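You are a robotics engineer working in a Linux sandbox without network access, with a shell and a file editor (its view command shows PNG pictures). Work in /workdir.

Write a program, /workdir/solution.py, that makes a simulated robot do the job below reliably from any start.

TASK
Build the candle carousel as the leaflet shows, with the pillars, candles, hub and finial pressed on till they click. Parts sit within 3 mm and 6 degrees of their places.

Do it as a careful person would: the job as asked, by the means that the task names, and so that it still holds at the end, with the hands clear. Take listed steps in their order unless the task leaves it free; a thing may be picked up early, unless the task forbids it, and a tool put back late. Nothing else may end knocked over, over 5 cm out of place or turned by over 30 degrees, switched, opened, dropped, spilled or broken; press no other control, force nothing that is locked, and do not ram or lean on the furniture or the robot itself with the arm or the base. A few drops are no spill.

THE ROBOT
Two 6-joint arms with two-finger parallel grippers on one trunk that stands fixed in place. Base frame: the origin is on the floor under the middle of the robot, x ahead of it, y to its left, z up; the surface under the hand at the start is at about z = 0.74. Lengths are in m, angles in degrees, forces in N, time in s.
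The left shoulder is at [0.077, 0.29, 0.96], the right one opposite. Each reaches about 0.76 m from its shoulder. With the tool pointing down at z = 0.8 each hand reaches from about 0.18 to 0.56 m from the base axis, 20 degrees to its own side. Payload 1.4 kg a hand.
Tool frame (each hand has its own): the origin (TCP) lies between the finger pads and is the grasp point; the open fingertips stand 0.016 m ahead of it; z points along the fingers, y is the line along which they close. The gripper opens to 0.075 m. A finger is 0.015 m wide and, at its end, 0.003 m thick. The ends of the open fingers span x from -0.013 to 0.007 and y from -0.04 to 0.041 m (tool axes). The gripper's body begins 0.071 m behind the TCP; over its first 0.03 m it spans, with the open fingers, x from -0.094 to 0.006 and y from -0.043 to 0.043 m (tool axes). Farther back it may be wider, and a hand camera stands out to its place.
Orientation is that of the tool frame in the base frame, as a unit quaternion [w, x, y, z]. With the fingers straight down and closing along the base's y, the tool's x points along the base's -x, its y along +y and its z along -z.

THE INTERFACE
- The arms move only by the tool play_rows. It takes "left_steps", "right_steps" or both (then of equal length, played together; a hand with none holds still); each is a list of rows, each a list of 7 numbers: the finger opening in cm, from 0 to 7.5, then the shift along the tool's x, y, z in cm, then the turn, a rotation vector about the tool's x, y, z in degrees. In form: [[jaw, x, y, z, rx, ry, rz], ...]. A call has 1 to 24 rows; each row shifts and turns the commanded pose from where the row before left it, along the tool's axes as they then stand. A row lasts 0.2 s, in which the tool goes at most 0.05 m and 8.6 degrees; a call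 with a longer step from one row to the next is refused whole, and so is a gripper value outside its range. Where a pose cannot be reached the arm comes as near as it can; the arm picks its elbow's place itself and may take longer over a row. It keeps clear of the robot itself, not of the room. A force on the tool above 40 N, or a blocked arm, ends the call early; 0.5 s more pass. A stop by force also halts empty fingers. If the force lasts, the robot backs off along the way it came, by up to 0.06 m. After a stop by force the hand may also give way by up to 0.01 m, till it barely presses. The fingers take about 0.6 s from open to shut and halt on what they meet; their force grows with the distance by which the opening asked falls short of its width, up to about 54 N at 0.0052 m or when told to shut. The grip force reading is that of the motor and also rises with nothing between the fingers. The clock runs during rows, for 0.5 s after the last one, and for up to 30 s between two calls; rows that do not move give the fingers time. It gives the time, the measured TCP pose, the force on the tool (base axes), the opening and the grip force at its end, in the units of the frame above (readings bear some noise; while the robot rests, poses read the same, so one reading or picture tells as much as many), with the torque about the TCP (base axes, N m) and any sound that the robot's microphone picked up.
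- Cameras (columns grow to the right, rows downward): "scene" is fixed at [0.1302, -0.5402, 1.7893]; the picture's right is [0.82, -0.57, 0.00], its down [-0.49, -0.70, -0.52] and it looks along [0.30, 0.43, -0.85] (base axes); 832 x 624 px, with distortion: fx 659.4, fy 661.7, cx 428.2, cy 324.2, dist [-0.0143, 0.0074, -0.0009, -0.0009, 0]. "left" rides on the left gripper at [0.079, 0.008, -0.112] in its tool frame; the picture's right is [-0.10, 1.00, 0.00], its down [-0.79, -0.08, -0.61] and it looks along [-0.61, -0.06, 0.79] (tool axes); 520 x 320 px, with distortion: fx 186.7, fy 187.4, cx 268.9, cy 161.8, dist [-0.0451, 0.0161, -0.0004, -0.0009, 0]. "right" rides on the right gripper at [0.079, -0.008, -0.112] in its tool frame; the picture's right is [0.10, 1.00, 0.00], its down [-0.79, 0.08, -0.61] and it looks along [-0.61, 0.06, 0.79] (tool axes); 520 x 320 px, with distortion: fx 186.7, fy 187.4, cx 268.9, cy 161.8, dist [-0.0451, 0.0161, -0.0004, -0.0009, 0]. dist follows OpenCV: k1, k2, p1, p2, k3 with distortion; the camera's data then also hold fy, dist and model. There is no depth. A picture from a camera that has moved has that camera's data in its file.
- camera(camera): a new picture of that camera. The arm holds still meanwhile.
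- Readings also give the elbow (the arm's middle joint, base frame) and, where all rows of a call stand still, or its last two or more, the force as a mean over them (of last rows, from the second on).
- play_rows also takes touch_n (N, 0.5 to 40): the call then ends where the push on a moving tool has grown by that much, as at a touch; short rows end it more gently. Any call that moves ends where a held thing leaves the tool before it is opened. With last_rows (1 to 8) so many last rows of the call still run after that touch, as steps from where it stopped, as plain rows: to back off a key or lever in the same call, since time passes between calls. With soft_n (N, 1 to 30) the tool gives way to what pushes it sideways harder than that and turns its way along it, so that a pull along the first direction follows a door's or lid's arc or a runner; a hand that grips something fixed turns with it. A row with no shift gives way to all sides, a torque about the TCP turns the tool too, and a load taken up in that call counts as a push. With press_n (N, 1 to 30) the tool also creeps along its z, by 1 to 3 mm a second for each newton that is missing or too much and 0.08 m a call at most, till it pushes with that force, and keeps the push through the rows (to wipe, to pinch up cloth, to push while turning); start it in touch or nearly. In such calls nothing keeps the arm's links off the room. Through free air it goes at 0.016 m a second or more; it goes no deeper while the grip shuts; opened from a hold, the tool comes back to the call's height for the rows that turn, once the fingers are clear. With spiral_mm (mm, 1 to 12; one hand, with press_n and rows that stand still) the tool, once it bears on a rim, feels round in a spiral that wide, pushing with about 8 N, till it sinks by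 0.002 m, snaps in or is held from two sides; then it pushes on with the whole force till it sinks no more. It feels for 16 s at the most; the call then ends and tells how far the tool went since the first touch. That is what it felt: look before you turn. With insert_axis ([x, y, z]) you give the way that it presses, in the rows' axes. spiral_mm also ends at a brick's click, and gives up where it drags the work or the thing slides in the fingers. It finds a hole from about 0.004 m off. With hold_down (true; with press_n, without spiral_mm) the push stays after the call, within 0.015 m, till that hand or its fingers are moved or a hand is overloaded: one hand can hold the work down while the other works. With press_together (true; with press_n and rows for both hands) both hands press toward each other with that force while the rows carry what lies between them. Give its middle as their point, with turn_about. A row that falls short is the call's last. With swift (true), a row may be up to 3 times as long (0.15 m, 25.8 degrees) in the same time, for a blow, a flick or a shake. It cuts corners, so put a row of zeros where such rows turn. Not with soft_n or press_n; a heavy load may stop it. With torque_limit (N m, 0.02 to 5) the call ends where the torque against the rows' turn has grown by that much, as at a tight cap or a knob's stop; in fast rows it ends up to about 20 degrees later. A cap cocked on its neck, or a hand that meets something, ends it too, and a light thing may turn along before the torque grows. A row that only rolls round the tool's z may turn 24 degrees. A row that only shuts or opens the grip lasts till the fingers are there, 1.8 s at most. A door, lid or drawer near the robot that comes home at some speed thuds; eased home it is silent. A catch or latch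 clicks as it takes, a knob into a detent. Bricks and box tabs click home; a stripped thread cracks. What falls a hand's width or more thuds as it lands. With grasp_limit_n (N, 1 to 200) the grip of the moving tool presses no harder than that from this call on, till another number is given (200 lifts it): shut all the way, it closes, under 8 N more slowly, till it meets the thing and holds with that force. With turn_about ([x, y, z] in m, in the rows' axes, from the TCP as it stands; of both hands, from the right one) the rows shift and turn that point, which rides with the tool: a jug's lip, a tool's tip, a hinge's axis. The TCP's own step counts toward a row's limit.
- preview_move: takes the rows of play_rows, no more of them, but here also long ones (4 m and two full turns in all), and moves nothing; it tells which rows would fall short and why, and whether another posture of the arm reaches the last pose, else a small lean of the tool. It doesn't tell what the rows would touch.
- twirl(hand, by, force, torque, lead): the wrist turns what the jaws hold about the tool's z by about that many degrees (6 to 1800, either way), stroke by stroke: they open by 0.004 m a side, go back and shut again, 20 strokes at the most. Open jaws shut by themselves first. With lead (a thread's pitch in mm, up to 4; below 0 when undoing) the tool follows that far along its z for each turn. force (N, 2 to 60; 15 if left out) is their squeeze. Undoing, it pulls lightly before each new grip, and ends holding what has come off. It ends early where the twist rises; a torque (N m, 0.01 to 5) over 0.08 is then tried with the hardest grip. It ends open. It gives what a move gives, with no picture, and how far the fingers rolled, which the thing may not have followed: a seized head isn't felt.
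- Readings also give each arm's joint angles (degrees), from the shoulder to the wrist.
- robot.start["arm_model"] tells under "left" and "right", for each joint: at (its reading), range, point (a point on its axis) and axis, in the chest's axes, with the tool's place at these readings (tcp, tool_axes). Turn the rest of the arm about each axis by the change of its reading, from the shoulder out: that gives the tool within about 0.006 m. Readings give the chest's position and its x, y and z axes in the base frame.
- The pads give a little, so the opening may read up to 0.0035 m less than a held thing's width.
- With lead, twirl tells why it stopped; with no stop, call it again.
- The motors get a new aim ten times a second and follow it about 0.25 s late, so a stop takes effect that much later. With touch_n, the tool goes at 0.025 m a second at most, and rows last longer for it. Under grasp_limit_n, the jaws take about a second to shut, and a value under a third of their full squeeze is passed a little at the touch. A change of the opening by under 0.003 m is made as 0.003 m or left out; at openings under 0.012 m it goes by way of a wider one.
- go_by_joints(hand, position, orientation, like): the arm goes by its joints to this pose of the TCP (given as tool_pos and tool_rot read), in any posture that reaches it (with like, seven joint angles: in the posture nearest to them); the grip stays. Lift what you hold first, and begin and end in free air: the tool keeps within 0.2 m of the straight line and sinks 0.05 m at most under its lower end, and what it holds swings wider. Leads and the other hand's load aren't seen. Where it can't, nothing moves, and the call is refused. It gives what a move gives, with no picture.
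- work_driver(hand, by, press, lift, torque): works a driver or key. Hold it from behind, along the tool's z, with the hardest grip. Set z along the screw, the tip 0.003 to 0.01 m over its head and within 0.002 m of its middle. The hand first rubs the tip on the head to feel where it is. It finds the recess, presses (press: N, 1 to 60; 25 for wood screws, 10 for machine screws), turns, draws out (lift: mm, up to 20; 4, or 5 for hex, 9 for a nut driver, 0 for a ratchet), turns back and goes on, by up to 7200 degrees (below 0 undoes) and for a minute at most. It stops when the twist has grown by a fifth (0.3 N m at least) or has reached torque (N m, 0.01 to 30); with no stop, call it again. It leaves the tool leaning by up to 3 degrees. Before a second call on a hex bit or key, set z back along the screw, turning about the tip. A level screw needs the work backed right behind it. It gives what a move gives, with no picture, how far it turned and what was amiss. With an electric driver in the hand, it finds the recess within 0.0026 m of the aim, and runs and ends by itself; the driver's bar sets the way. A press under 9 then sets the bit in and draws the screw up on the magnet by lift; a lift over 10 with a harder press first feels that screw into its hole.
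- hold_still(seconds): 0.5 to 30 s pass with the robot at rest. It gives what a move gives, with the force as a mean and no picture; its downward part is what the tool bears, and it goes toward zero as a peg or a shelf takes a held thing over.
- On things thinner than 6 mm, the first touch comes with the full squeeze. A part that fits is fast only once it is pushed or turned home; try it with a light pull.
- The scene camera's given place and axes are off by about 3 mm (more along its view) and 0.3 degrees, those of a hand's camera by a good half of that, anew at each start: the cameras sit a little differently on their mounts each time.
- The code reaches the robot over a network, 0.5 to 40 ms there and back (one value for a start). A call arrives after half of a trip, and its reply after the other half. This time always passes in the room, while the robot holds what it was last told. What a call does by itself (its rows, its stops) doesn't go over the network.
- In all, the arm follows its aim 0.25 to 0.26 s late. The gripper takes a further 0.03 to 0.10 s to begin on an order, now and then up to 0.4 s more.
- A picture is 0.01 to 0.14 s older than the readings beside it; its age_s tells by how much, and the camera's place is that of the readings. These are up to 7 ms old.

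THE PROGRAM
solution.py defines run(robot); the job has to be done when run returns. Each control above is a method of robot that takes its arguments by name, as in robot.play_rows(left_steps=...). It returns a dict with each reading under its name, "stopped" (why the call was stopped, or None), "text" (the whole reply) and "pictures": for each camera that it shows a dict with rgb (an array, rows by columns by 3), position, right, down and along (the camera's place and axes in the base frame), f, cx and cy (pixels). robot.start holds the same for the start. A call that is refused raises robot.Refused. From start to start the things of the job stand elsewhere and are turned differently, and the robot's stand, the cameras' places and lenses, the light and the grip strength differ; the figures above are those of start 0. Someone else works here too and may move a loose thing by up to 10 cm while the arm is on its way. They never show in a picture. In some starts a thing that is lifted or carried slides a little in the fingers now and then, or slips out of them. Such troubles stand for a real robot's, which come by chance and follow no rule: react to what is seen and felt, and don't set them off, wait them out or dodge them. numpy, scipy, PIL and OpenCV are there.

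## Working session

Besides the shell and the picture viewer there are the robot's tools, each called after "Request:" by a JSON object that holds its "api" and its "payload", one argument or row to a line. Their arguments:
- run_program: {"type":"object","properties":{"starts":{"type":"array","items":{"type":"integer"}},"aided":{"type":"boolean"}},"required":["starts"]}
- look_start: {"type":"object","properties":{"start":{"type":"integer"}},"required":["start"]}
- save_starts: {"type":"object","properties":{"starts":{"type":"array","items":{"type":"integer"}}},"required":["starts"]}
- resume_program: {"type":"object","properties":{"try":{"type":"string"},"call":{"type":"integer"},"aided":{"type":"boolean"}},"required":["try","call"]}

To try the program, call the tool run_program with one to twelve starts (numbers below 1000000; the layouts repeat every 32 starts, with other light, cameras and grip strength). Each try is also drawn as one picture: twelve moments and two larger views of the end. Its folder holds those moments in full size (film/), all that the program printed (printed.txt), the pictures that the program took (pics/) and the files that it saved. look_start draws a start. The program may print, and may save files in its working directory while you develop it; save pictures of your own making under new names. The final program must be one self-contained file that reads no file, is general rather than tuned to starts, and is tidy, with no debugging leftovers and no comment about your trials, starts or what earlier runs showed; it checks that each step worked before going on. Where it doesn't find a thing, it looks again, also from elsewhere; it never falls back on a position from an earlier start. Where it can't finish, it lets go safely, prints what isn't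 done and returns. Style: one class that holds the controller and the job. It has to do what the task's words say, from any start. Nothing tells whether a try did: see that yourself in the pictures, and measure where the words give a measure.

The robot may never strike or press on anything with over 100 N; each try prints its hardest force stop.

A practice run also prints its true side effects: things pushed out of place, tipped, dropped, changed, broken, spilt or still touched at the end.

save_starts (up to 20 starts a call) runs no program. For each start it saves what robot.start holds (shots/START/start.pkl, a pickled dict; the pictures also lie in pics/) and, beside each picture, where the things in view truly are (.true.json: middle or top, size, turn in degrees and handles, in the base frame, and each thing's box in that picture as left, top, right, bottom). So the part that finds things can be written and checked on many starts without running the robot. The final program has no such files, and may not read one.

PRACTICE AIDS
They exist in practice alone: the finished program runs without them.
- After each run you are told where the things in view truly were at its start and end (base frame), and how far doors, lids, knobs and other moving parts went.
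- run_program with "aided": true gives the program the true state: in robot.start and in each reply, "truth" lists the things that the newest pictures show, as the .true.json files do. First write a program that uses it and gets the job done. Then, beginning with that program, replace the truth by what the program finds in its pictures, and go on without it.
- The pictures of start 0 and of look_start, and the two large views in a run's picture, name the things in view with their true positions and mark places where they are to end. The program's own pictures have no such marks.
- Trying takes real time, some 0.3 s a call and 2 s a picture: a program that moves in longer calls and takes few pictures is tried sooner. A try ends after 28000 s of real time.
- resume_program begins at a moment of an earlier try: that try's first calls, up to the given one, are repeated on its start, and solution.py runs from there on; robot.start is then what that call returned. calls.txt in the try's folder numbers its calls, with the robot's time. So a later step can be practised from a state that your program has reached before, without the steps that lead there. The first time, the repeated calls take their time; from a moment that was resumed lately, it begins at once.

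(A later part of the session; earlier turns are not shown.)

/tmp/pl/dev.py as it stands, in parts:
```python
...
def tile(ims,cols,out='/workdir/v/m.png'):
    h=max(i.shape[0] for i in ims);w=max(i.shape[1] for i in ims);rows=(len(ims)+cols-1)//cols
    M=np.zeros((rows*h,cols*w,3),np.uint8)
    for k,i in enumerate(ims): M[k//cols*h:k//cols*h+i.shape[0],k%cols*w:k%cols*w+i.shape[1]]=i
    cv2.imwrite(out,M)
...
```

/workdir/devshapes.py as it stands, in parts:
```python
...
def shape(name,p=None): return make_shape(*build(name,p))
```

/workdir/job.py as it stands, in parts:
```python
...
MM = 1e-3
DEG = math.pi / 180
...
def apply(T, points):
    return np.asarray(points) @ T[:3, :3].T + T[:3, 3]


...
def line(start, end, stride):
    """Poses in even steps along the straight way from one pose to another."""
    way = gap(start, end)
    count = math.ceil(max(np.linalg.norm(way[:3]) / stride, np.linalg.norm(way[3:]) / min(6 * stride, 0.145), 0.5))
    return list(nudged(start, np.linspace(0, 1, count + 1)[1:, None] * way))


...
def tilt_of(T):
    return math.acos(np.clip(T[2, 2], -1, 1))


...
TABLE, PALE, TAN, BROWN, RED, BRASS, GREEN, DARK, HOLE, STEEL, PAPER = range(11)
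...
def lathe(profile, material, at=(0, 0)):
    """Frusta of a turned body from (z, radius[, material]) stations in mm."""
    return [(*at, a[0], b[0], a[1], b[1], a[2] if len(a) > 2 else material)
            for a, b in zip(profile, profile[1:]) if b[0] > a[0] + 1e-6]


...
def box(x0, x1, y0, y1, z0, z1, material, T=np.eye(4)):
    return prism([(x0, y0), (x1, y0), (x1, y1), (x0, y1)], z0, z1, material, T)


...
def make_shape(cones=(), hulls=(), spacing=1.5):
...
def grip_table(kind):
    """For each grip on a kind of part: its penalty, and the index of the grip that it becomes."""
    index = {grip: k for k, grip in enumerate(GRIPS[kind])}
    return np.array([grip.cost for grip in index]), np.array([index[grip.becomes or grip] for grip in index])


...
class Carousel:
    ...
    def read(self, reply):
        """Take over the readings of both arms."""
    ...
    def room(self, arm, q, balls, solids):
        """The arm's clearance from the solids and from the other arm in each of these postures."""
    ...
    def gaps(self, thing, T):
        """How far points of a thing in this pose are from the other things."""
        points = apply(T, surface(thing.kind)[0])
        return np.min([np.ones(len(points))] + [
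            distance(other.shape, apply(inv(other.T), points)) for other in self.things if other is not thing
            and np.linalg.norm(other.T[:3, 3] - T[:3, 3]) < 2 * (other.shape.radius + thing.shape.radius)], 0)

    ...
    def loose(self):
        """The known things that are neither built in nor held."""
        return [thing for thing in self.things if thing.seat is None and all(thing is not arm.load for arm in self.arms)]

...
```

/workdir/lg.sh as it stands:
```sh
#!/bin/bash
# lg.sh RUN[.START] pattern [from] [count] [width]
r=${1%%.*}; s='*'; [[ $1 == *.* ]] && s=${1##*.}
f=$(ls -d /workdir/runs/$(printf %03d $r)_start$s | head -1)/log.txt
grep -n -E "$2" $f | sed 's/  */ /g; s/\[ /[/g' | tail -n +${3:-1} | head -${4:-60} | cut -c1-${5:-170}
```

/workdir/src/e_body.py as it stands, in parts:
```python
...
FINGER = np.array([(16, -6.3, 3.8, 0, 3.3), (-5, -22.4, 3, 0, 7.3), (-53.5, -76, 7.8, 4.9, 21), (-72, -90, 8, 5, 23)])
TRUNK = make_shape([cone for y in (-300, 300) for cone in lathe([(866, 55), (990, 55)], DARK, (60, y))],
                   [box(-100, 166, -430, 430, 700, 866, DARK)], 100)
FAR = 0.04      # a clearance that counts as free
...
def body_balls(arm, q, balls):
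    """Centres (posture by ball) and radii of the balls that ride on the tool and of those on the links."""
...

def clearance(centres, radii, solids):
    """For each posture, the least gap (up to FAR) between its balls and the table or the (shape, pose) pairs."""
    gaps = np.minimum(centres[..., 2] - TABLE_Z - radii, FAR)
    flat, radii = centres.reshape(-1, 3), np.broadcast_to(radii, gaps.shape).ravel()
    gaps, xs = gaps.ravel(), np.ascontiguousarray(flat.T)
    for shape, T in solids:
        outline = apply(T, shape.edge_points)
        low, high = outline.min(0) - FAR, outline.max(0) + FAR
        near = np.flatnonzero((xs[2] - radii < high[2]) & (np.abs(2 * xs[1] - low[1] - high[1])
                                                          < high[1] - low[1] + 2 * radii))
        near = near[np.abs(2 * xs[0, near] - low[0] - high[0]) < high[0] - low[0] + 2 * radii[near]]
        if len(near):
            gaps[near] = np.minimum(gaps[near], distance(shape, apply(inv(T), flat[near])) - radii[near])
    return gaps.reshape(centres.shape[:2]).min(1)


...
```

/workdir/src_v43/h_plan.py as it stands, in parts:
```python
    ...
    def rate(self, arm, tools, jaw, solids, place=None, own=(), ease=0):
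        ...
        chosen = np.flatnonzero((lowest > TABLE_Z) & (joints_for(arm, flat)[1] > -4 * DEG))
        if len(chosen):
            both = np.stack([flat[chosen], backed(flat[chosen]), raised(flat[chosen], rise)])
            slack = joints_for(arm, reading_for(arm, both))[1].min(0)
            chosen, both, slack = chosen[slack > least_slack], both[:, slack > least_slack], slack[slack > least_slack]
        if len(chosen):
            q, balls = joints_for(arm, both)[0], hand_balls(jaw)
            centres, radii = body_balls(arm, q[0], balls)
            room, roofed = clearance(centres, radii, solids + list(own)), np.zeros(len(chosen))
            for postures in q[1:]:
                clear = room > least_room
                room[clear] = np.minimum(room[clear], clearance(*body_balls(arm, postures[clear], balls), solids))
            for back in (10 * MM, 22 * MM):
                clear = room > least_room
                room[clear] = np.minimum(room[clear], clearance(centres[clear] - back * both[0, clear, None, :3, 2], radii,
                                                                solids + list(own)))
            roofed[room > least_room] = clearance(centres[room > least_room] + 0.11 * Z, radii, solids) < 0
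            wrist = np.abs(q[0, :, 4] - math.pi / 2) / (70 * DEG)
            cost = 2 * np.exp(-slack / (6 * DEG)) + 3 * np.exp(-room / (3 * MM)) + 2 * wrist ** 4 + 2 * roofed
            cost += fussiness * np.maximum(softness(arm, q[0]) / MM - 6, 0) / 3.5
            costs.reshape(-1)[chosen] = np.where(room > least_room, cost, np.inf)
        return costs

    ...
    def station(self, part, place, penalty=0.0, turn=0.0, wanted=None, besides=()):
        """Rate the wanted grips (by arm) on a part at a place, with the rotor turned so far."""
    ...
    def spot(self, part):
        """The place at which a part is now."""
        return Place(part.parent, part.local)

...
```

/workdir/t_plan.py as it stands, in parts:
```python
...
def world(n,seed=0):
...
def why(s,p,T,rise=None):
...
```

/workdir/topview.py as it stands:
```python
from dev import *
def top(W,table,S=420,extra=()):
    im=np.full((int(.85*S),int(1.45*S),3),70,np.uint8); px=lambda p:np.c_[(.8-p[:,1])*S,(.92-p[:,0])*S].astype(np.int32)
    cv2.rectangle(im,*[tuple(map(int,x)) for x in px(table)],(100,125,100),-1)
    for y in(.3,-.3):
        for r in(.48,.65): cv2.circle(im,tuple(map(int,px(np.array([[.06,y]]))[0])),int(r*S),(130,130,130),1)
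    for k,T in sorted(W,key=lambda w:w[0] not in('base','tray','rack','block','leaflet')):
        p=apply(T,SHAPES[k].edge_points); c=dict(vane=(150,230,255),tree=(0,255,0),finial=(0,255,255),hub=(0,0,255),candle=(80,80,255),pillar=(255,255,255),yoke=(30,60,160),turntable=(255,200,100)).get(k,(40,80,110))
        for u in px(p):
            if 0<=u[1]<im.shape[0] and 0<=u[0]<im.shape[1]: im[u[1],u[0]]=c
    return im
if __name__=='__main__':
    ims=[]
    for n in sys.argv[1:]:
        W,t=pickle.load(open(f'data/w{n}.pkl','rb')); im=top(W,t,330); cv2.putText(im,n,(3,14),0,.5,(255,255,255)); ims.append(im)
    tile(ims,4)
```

```bash
cd /workdir && export OMP_NUM_THREADS=1 && python3 - <<'E'
p='src/e_body.py'; s=open(p).read()
old=s[s.index('TRUNK = make_shape'):s.index('FAR = ')]
s=s.replace(old,'''TRUNK = make_shape([cone for y in (-300, 300) for cone in lathe([(864, 52), (990, 52)], DARK, (60, y))],
                   [box(-100, 179, -450, 450, 802, 864, DARK)], 100)
''')
s=s.replace('''def clearance(centres, radii, solids):
    """For each posture, the least gap (up to FAR) between its balls and the table or the (shape, pose) pairs."""''','''def clearance(centres, radii, solids, bulk_weight=1.0):
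    """For each posture, the least gap (up to FAR) between its balls and the table or the (shape, pose) pairs.

    The gaps of the big balls, which model the robot roughly, may be made to count for less.
    """''')
s=s.replace('''    return gaps.reshape(centres.shape[:2]).min(1)''','''    gaps = np.where((radii > 15 * MM) & (gaps < FAR), bulk_weight * gaps, gaps)
    return gaps.reshape(centres.shape[:2]).min(1)''')
open(p,'w').write(s)
p='src/h_plan.py'; s=open(p).read()
old=s[s.index('            room, roofed = clearance'):s.index('            roofed[room > least_room]')]
s=s.replace(old,'''            room, roofed = clearance(centres, radii, solids + list(own), 0.5), np.zeros(len(chosen))
            for postures in q[1:]:
                clear = room > least_room
                room[clear] = np.minimum(room[clear], clearance(*body_balls(arm, postures[clear], balls), solids, 0.5))
            for back in (10 * MM, 22 * MM):
                clear = room > least_room
                withdrawn = centres[clear] - back * both[0, clear, None, :3, 2]
                room[clear] = np.minimum(room[clear], clearance(withdrawn, radii, solids + list(own), 0.5))
''')
open(p,'w').write(s)
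E
python3 build.py; cat > t_pick.py <<'E'
from t_plan import *
for n in range(int(sys.argv[1]),32,2):
    s,rng=world(n); o=[]
    for p in s.loose():
        if p.kind in('tree','vane','finial','turntable','hub','yoke'):
            st=s.station(p,s.spot(p)); c=st.costs+grip_table(p.kind)[0]
            if c.min()>2.6: o.append('%s(%d,%d)t%d:%.1f/%d'%(p.kind[:3],*(apply(p.T,p.shape.centre)[:2]/MM),tilt_of(p.T)/DEG,c.min(),np.isfinite(c).sum()))
    print(n,*o,flush=True)
E
(python3 t_pick.py 0 > /tmp/a.txt & python3 t_pick.py 1 > /tmp/b.txt; wait); cat /tmp/a.txt /tmp/b.txt | sort -n | awk 'NF>1'
```

```text
0 van(376,311)t30:3.6/6 van(699,361)t31:inf/0
1 tre(375,-233)t97:inf/0 van(196,334)t30:4.4/7
3 van(719,463)t30:3.3/2 van(770,213)t31:inf/0
4 van(683,61)t26:inf/0
5 van(599,360)t30:inf/0
8 fin(519,-77)t85:inf/0
9 van(669,237)t30:2.9/5
10 tre(192,-98)t100:inf/0
11 van(207,332)t30:3.9/1
12 van(633,338)t31:2.7/11
13 van(224,341)t30:inf/0
14 van(371,246)t8:3.1/26 van(623,498)t31:inf/0
15 van(620,355)t30:3.3/3
16 van(781,309)t31:inf/0
18 fin(509,-226)t84:inf/0
21 van(188,231)t31:2.7/7 fin(191,-4)t85:4.3/6 tre(181,-286)t64:inf/0
22 van(365,428)t31:inf/0 van(255,243)t31:inf/0
23 van(248,268)t29:3.6/11 van(582,51)t30:inf/0
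24 yok(790,-344)t0:inf/0
25 van(648,218)t31:inf/0
28 van(201,301)t30:4.3/1
29 van(594,460)t30:2.9/9
30 van(754,297)t31:3.1/1
```

```bash
cd /workdir && for f in runs/0{39,40,41,42,43}*/log.txt; do grep -A8 " DRAG " $f | grep -E "DRAG|SIGHT vane|SIGHT fin|TROUBLE|MOVE" | sed 's/  */ /g; s/\[ /[/g' | cut -c1-130 | head -5 | sed "s|^|$(echo $f | cut -d/ -f2) |"; done | head -40; grep -n "def alike" -A10 src/*.py | cut -d- -f3- | cut -c1-170; grep -n "^RESTS\|^FALLS\|^PERCHING\|^FLAT\|^TURNS" -A3 src/d2_detect.py | cut -c1-190
```

```text
040_start0 [1410] DRAG vane left [705.9 419. 750.3] [585.9 419. 750.3] [0.6 0. -0.8]
040_start0 [1426] SIGHT vane 1.26 was 0.02 [593.5 383.4 752.7] False [1.9 -34.8 2.3]
041_start3 [242] DRAG turntable right [550. 49.1 798.3] [446. -10.9 798.3] [0.5 -0.1 -0.9]
041_start4 [61] DRAG vane left [680.1 112.2 753. ] [620.1 216.1 753. ] [0.6 -0.2 -0.8]
041_start4 [78] SIGHT vane 0.87 was 0.01 [596.1 104.1 748.3] False [-25.2 -112.7 -4.6]
041_start4 [78] DRAG vane left [595.4 103.9 749.5] [574.7 181.2 749.5] [0.5 -0.1 -0.9]
041_start4 [1147] DRAG vane left [586.2 124.6 742.8] [565.5 201.9 742.8] [0.2 -0.7 -0.6]
041_start4 [1164] SIGHT vane 1.22 was 0.06 [573.2 154.8 751.6] False [8.9 -48. 11.6]
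043_start11 [871] DRAG vane left [171.1 293. 751.4] [171.1 173. 751.4] [-0.2 -0. -1. ]
043_start15 [952] DRAG vane left [404. 354.5 762.6] [435.1 470.4 762.6] [-0. 0. -1.]
043_start15 [964] SIGHT vane 1.27 was 0.90 [398.9 357.7 754.5] False [-5.2 3. -8. ]
043_start15 [964] TROUBLE the vane lies otherwise than expected
043_start15 [1040] DRAG vane left [182.3 453.9 744.2] [267.2 538.7 744.2] [-0.5 0.1 -0.9]
043_start15 [1040] TROUBLE the left arm was held up
src/d2_detect.py:130:def alike(kind, A, B):
    """Whether two poses of a thing are about the same, but for its symmetry."""
    probes = SHAPES[kind].edge_points[::len(SHAPES[kind].edge_points) // 8].T
    apart = (A @ spin(SYMMETRY.get(kind, ALL_ROUND)) - B)[:, :3] @ np.vstack([probes, np.ones(probes.shape[1])])
    return np.linalg.norm(apart, axis=1).max(1).min() < 6 * MM + 0.1 * SHAPES[kind].radius


def main_material(kind):
    _, materials, areas = surface(kind)
    return np.bincount(materials, areas.sum(0)).argmax()

34:RESTS = dict.fromkeys(SHAPES, [(0, 0)]) | {
35-    "turntable": [(0, 25), (0, 0)], "tree": [(0, 0), (0, 97.5), (0, 60)], "pillar": [(0, 90)], "candle": [(0, 90)],
36-    "finial": [(0, 85)], "vane": [(-30, 8), (0, 0), (-25, -6), (-25, 18)]}
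37:FALLS = {"turntable": [(0, 106)], "candle": [(0, 0)], "finial": [(0, 0)], "hub": [(0, 56), (0, 90), (0, 155)],
38-         "vane": [(164, 0), (-76, -5), (134, 0)], "yoke": [(160, 0), (180, 20)]}
39-SOCKETS = {kind: [("rack", pose(np.array([x, y, z]) * MM)) for x in rows for y in RACK_COLUMNS]
40-           for kind, rows, z in (("pillar", (-55, 55), 10), ("tree", (-55, 55), 10.7), ("candle", (0,), 6))}
--
180:FLAT = ("leaflet", "base", "tray", "rack", "block", "yoke", "hub")
181:PERCHING = ("vane", "tree", "pillar", "candle", "finial", "hub")
182:TURNS = {"base": np.arange(8, 120, 8), "tray": [90], "rack": [90], "turntable": np.arange(15, 120, 15), "hub": [20, 40]}
183-
184-
185-def nearest_turn(T, near, turns):
```

```bash
cd /workdir && sed -n 95,188p src/d2_detect.py; sed -n 1,30p src/b2_parts.py | cut -c1-200; sed -n 36,47p src/b2_parts.py
```

```text
    paint(canvas, things)
    return canvas


def paint(canvas, things):
    depth, _, material, _ = cast([(thing.shape, thing.T) for thing in things], canvas.view.T[:3, 3],
                                 canvas.rays.reshape(-1, 3))
    nearer = depth < canvas.depth.ravel()
    canvas.depth.ravel()[nearer] = depth[nearer]
    canvas.material.ravel()[nearer] = np.where(material > GREEN, DARK, material)[nearer]


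def gains_at(canvas, u, v, material):
    """How much better these pixels fit a material than they fit what is known, and which of them can tell."""
    codes, known = colour_codes(canvas.view)[v, u], canvas.material[v >> 1, u >> 1]
    telling = known != DARK
    return (SHARES[codes, material] - SHARES[codes, known]) * telling, telling


def colour_fit(canvas, kind, poses):
    """For each pose of a thing, in pixels: what it would gain, its area in sight, and its whole area."""
    points, materials, areas = surface(kind)
    view, local = canvas.view, (inv(canvas.view.T) @ poses).astype(np.float32)
    x, y, z = spots = np.moveaxis(local[:, :3, :3] @ points.T + local[:, :3, 3:], 1, 0)
    toward = -unit((spots.mean(2).T[:, None] @ local[:, :3, :3])[:, 0])
    blend, depth = np.exp(40 * (toward @ np.float32(DIRECTIONS.T) - 1)), np.sqrt(x * x + y * y + z * z)
    area = blend / blend.sum(1, keepdims=True) @ areas * depth * float(view.K[0, 0]) ** 2 / np.maximum(z, 0.03) ** 3
    pixels = to_pixels(view, np.moveaxis(spots, 0, -1))
    inside = in_picture(view, pixels, 0)
    u, v = ((pixels[..., k] * inside + 0.5).astype(int) for k in (0, 1))
    gains, telling = gains_at(canvas, u, v, materials)
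    seen = area * (inside & telling & (depth < canvas.depth[v >> 1, u >> 1] + 25 * MM))
    return (seen * gains).sum(1), seen.sum(1), area.sum(1)


def alike(kind, A, B):
    """Whether two poses of a thing are about the same, but for its symmetry."""
    probes = SHAPES[kind].edge_points[::len(SHAPES[kind].edge_points) // 8].T
    apart = (A @ spin(SYMMETRY.get(kind, ALL_ROUND)) - B)[:, :3] @ np.vstack([probes, np.ones(probes.shape[1])])
    return np.linalg.norm(apart, axis=1).max(1).min() < 6 * MM + 0.1 * SHAPES[kind].radius


def main_material(kind):
    _, materials, areas = surface(kind)
    return np.bincount(materials, areas.sum(0)).argmax()


def blobs(canvas, kind):
    """Patches of pixels, largest first, that have a thing's colour and are not accounted for."""
    rows, columns = np.ogrid[:canvas.view.image.shape[0], :canvas.view.image.shape[1]]
    gains = cv2.blur(gains_at(canvas, columns, rows, main_material(kind))[0], (3, 3))
    core = cv2.erode(gains, np.ones((2, 2))) > 0.5
    labels = cv2.connectedComponents(cv2.dilate(np.uint8(core), np.ones((3, 3))))[1] * core
    sizes = np.bincount(labels.ravel())[1:]
    for label in np.argsort(-sizes)[:10]:
        v, u = np.nonzero(labels == label + 1)
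        area = sizes[label] * (np.median(canvas.depth[v >> 1, u >> 1]) / canvas.view.K[0, 0]) ** 2
        if area > 0.12 * surface(kind)[2].sum(1).mean():
            yield np.c_[u, v]


def guesses(canvas, kind, rests, perching, blob, rng):
    """Poses in which a thing that lies about would account for a patch of pixels."""
    (points, materials, _), eye, count = surface(kind), canvas.view.T[:3, 3], 700
    seeds, points = rng.choice(blob, count), points[materials == main_material(kind)]
    rays = pixel_rays(canvas.view, seeds)
    under = np.minimum(eye[2] + canvas.depth[seeds[:, 1] >> 1, seeds[:, 0] >> 1] * rays[:, 2] - TABLE_Z, 38 * MM)
    ways = rng.integers(len(rests), size=count)
    yaws = rng.uniform(-1, 1, count) * (0.3 if kind == "leaflet" else math.pi)
    poses = spin(yaws) @ np.array([resting(kind, *angles) for angles in rests])[ways]
    poses[:, 2, 3] += under * perching
    marks = np.einsum("nij,nj->ni", poses[:, :3, :3], rng.choice(points, count)) + poses[:, :3, 3]
    poses[:, :3, 3] += eye + rays * (marks[:, 2:] - eye[2]) / rays[:, 2:] - marks
    order = np.argsort(-colour_fit(canvas, kind, poses)[0])
    niches = np.unique((10 * ways + yaws // (math.pi / 4))[order], return_index=True)[1]
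    poses = poses[order[np.union1d(np.sort(niches)[:20], range(6))]]
    size, centre = points.std(0).max() * 2, pose(points.mean(0))
    for scale in (0.3, 0.2, 0.14, 0.09, 0.06, 0.04, 0.025):
        steps = rng.normal(size=(len(poses), 12, 6)) * [size, size, 0, 0, 0, 1.5] * scale * (np.arange(12) > 0)[:, None]
        trials = nudged((poses @ centre)[:, None], steps) @ inv(centre)
        gains = colour_fit(canvas, kind, trials.reshape(-1, 4, 4))[0].reshape(len(poses), -1)
        poses = trials[np.arange(len(poses)), gains.argmax(1)][np.argsort(-gains.max(1))[:max(10, len(poses) - 3)]]
    return list(poses)


FLAT = ("leaflet", "base", "tray", "rack", "block", "yoke", "hub")
PERCHING = ("vane", "tree", "pillar", "candle", "finial", "hub")
TURNS = {"base": np.arange(8, 120, 8), "tray": [90], "rack": [90], "turntable": np.arange(15, 120, 15), "hub": [20, 40]}


def nearest_turn(T, near, turns):
    """Pose T spun as close to `near` as it gets: by one of some even turns, or by any angle if there are none."""
    turn = yaw_of(inv(T) @ near)
    return T @ spin(turn if turns is None else turn - wrap(turn, 2 * math.pi / len(turns)))
from b_shapes import *
# ---------------------------------------------------------------- the kit, in mm

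TABLE_Z = 0.74
THIRDS = np.arange(3) * 120 * DEG
SIXTHS = np.arange(6) * 60 * DEG
PILLAR_SPOTS = [tuple(polar(73.2, a + 90 * DEG)[:2]) for a in THIRDS]
CUP_SPOTS = [tuple(polar(98.2, a + 30 * DEG)[:2]) for a in THIRDS]
TREE_SPOTS = [tuple(polar(34, a + 90 * DEG)[:2]) for a in THIRDS]
RACK_COLUMNS = (-52, 0, 52)
TRAY_HOLES = [(x, y) for x in (-75, 75) for y in (-75, 0, 75)]
BLADE = [(40.6, 7.4), (61.3, 17.4), (103, 22.3), (108.6, 16.9)]


def kit_shapes():
    base = lathe([(0, 115.1), (15.7, 115.1)], BROWN) + lathe([(15.7, 8.6), (24.4, 8.6)], BRASS) + round_hole(24.4, 3.7)
    yoke = lathe([(9.7, 13.7), (24.1, 13.7)], BROWN) + round_hole(24.1, 4.7)
    turntable = lathe([(0, 3.5, STEEL), (23.8, 3.5), (23.8, 52.1), (32.5, 52.1), (32.5, 6.9), (118.5, 6.9), (122.4, 8.6),
                       (128.6, 3.7, STEEL), (197, 3.7)], PALE)
    for pillar, cup, tree in zip(PILLAR_SPOTS, CUP_SPOTS, TREE_SPOTS):
        base += round_hole(15.7, 4.9, pillar) + round_hole(29.5, 6.7, cup)
        base += lathe([(15.7, 14.4), (18.4, 14.4), (18.4, 9.7), (29.5, 9.7)], BRASS, cup)
        yoke += lathe([(0, 14), (9.7, 14)], BROWN, pillar) + round_hole(9.7, 5.7, pillar)
        turntable += round_hole(32.5, 3.9, tree)
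    rails = [box(x - 14, x + 14, -105.5, 105.5, 6, 24.3, TAN) for x in (-75, 75)]
    blade = prism(BLADE + [(x, -y) for x, y in BLADE[::-1]], -0.8, 0.8, PALE, pose((0, 0, 5.5), rot(X * 30 * DEG)))
    return {
        "base": make_shape(base, spacing=3),
        "rack": make_shape([cone for x, r in ((-55, 4.5), (0, 7.6), (55, 4.5)) for y in RACK_COLUMNS
                            for cone in round_hole(19.3, r, (x, y))], [box(-78, 78, -75, 75, 0, 19.3, TAN)], 3),
                                  (35.5, 10.8), (42.6, 4.6), (42.6, 7.8), (63.5, 0.3)], GREEN)),
        "pillar": make_shape(lathe([(0, 4.4), (8.5, 4.4), (8.5, 8.9), (15, 8.9, RED), (18.8, 8.9), (24, 8.9), (28, 6.5),
                                    (33.5, 8.6), (39, 7), (75, 8.2), (111, 7), (116.5, 8.6), (122, 6.5), (126.3, 8.9),
                                    (131, 8.9, RED), (134.9, 8.9), (140, 8.9), (140, 4.6), (149.5, 4.6)], PALE)),
        "candle": make_shape(lathe([(0, 6.9), (67, 6.9), (71.5, 3.5)], RED)),
        "yoke": make_shape(yoke, [prism([(17, 0), (14, 73.2), (-14, 73.2), (-17, 0)], 0, 9.7, BROWN, spin(a))
                                  for a in THIRDS], 2),
        "hub": make_shape(lathe([(0, 19.8), (11.8, 19.8), (11.8, 27.8), (29.2, 27.8), (29.2, 2.9, TAN), (40.7, 2.9)], RED),
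                          [square_hole(29.2, 4.1, spin(a) @ pose((18.9, 0, 0))) for a in SIXTHS]),
        "vane": make_shape([], [box(-3.3, 3.3, -3.3, 3.3, -12, 0, PALE), box(-4.5, 42.3, -4.9, 4.9, 0, 10.7, PALE),
                                blade]),
        "leaflet": make_shape([], [box(0, 2, -210, 210, 0, 297, PAPER, pose(R=about(Y, 30 * DEG))),
```

```bash
cd /workdir && export OMP_NUM_THREADS=1 && cat > t_pick2.py <<'E'
from t_plan import *
from topview import top
ims=[]
for a in sys.argv[1:]:
    n,kind,x,y=a.split(','); s,rng=world(int(n)); p=min((t for t in s.loose() if t.kind==kind),key=lambda t:np.linalg.norm(apply(t.T,t.shape.centre)[:2]/MM-(int(x),int(y))))
    print(n,kind,why(s,p,p.T))
    im=top([(t.kind,t.T) for t in s.things],s.table,1100); c=apply(p.T,p.shape.centre); u,v=int((.8-c[1])*1100),int((.92-c[0])*1100)
    cv2.line(im,(0,int((.92-.179)*1100)),(2000,int((.92-.179)*1100)),(0,0,0)); im=cv2.copyMakeBorder(im,150,150,150,150,0)[v:v+300,u:u+300].copy(); cv2.putText(im,a,(3,14),0,.5,(255,255,255)); ims.append(im)
tile(ims,4)
E
python3 t_pick2.py 1,tree,375,-233 8,finial,519,-77 18,finial,509,-226 10,tree,192,-98 21,tree,181,-286 13,vane,224,341 22,vane,255,243 22,vane,365,428
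```

```text
1 tree at [ 374.5 -212.5  756. ] tilt 97 yaw 2 axis -88 free 80 own 80 trunk 80 block 22 pillar 54 pillar 32 candle 61 turntable 58
8 finial at [535.1 -78.1 747.5] tilt 85 yaw 71 axis 178 free 16 own 16 trunk 16 rack 12 pillar 0 candle 12
18 finial at [ 494.7 -229.5  748. ] tilt 85 yaw -77 axis 11 free 18 own 18 trunk 18 pillar 11 candle 14 candle 14 pillar 4
10 tree at [205.2 -81.9 756.5] tilt 100 yaw 54 axis -126 free 62 own 62 trunk 0
21 tree at [ 162.1 -284.1  746.6] tilt 65 yaw 29 axis -9 free 147 own 147 trunk 14 rack 1 pillar 1 pillar 11 candle 0 tree 8
13 vane at [214.7 290.2 751.7] tilt 31 yaw 77 axis 154 free 92 own 90 trunk 0
22 vane at [281.7 198.5 752.6] tilt 32 yaw 119 axis -166 free 177 own 177 trunk 54 vane 0 hub 36
22 vane at [350.  379.5 760.7] tilt 32 yaw 71 axis 138 free 171 own 169 trunk 160 tray 0
```

View /workdir/v/m.png

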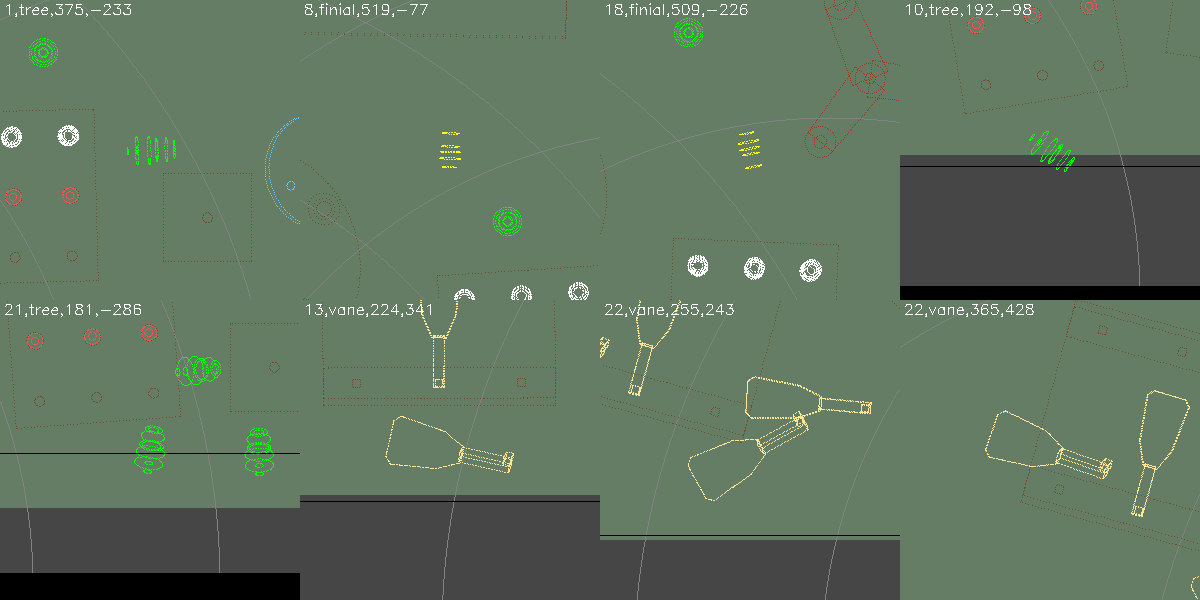

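```bash
cd /workdir && ./lg.sh 43.12 'MOVE|TROUBLE|SIGHT tree|RELEASED|thud|GONE|HELD|SLID |shut' 1 44 150 | tail -32
```

```text
149:[165] SIGHT tree 0.87 new [471.9 45.5 778. ] False 
174:[272] SIGHT tree 0.89 was 0.02 [494. 26.1 778.2] False [20.6 -19. 2.8]
178:[272] TROUBLE the place for the tree has moved
189:[283] SIGHT tree 0.98 was 0.56 [493. 25.8 777.8] False [-2.8 0.3 7.3]
197:[298] RELEASED tree 0.85/78 [-0. 0. 0.7] tilt 0.1
204:[298] SIGHT tree 0.74 was 0.51 [289.1 -151.6 758.7] False [-0.4 1.3 7.7]
205:[298] MOVE tree left cost 0.7 from [493.4 25.5 776.8] to turntable [495.4 34.6 771.9] grip [0. 0. 24.] [0.8 0. -0.6] 
207:[312] GONE? turntable 0.17/179 0.51 [526.7 34.3 744.3]
213:[316] TROUBLE the tree is not between the jaws
221:[316] MOVE tree right cost 1.9 from [451.4 -279.1 739.8] to turntable [495.2 34.3 771.9] grip [0. 0. 24.] [0.8 0. -0.6] 
225:[328] SIGHT tree 0.96 was 0.76 [451.3 -277.5 739.2] False [-0.1 1.6 -0.6]
226:[328] SIGHT tree 0.73 new [443.9 -78.3 752.9] False 
230:[335] shut 24.4 24.0 [0. 0.4 -0.4]
237:[343] GONE? turntable 0.07/27 -0.03 [526.7 34.3 744.5]
253:[365] RELEASED tree 0.43/39 [-0. 0.5 -1.5] tilt 0.6
266:[365] MOVE tree left cost 1.1 from [290. -153.1 749.9] to turntable [547.6 62.4 767.2] grip [0. 0. 37.] [0.8 0. -0.6] 
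271:[385] SIGHT tree 0.98 was 0.85 [289.4 -153.1 750.3] True [0.2 -0.5 -0.3]
275:[389] shut 20.4 22.0 [0.4 0. -1. ]
281:[396] GONE? tree 0.04/35 -0.17 [494.8 35. 771.6]
284:[396] SIGHT tree 1.00 new [508.2 5. 776.8] False 
289:[424] GONE? tree 0.00/38 -0.95 [493.1 35.7 769.8]
293:[424] SIGHT tree 1.03 was 0.47 [511.3 4.3 776. ] False [2.3 -1. 0.5]
294:[424] SIGHT tree 0.87 new [450.5 94.1 772. ] False 
313:[490] SIGHT tree 0.97 was 0.29 [506.5 7.3 776.9] False [-6.6 3.7 7.9]
332:[562] SIGHT tree 0.98 was 0.21 [501.9 10.7 777. ] False [-6.3 4.4 7.7]
351:[636] SIGHT tree 1.01 was 0.25 [498.3 14.6 777.1] False [-4.7 4.7 7.6]
361:[678] TROUBLE the tree would not go in
376:[702] RELEASED tree 0.92/80 [-0. -0. 0.4] tilt 0.3
379:[702] MOVE tree left cost 0.8 from [289.4 -151.5 750.7] to turntable [544.3 63.6 768.9] grip [0. 0. 24.] [0.8 0. -0.6] 
382:[705] SIGHT tree 1.00 was 0.87 [289.2 -151.6 750.4] True [-0. -0.1 -0.3]
387:[712] shut 24.4 24.0 [0.1 -0.5 -0.2]
417:[815] SIGHT tree 0.93 was 0.45 [496.2 18.4 777.2] False [-3. 5.3 6.9]
```

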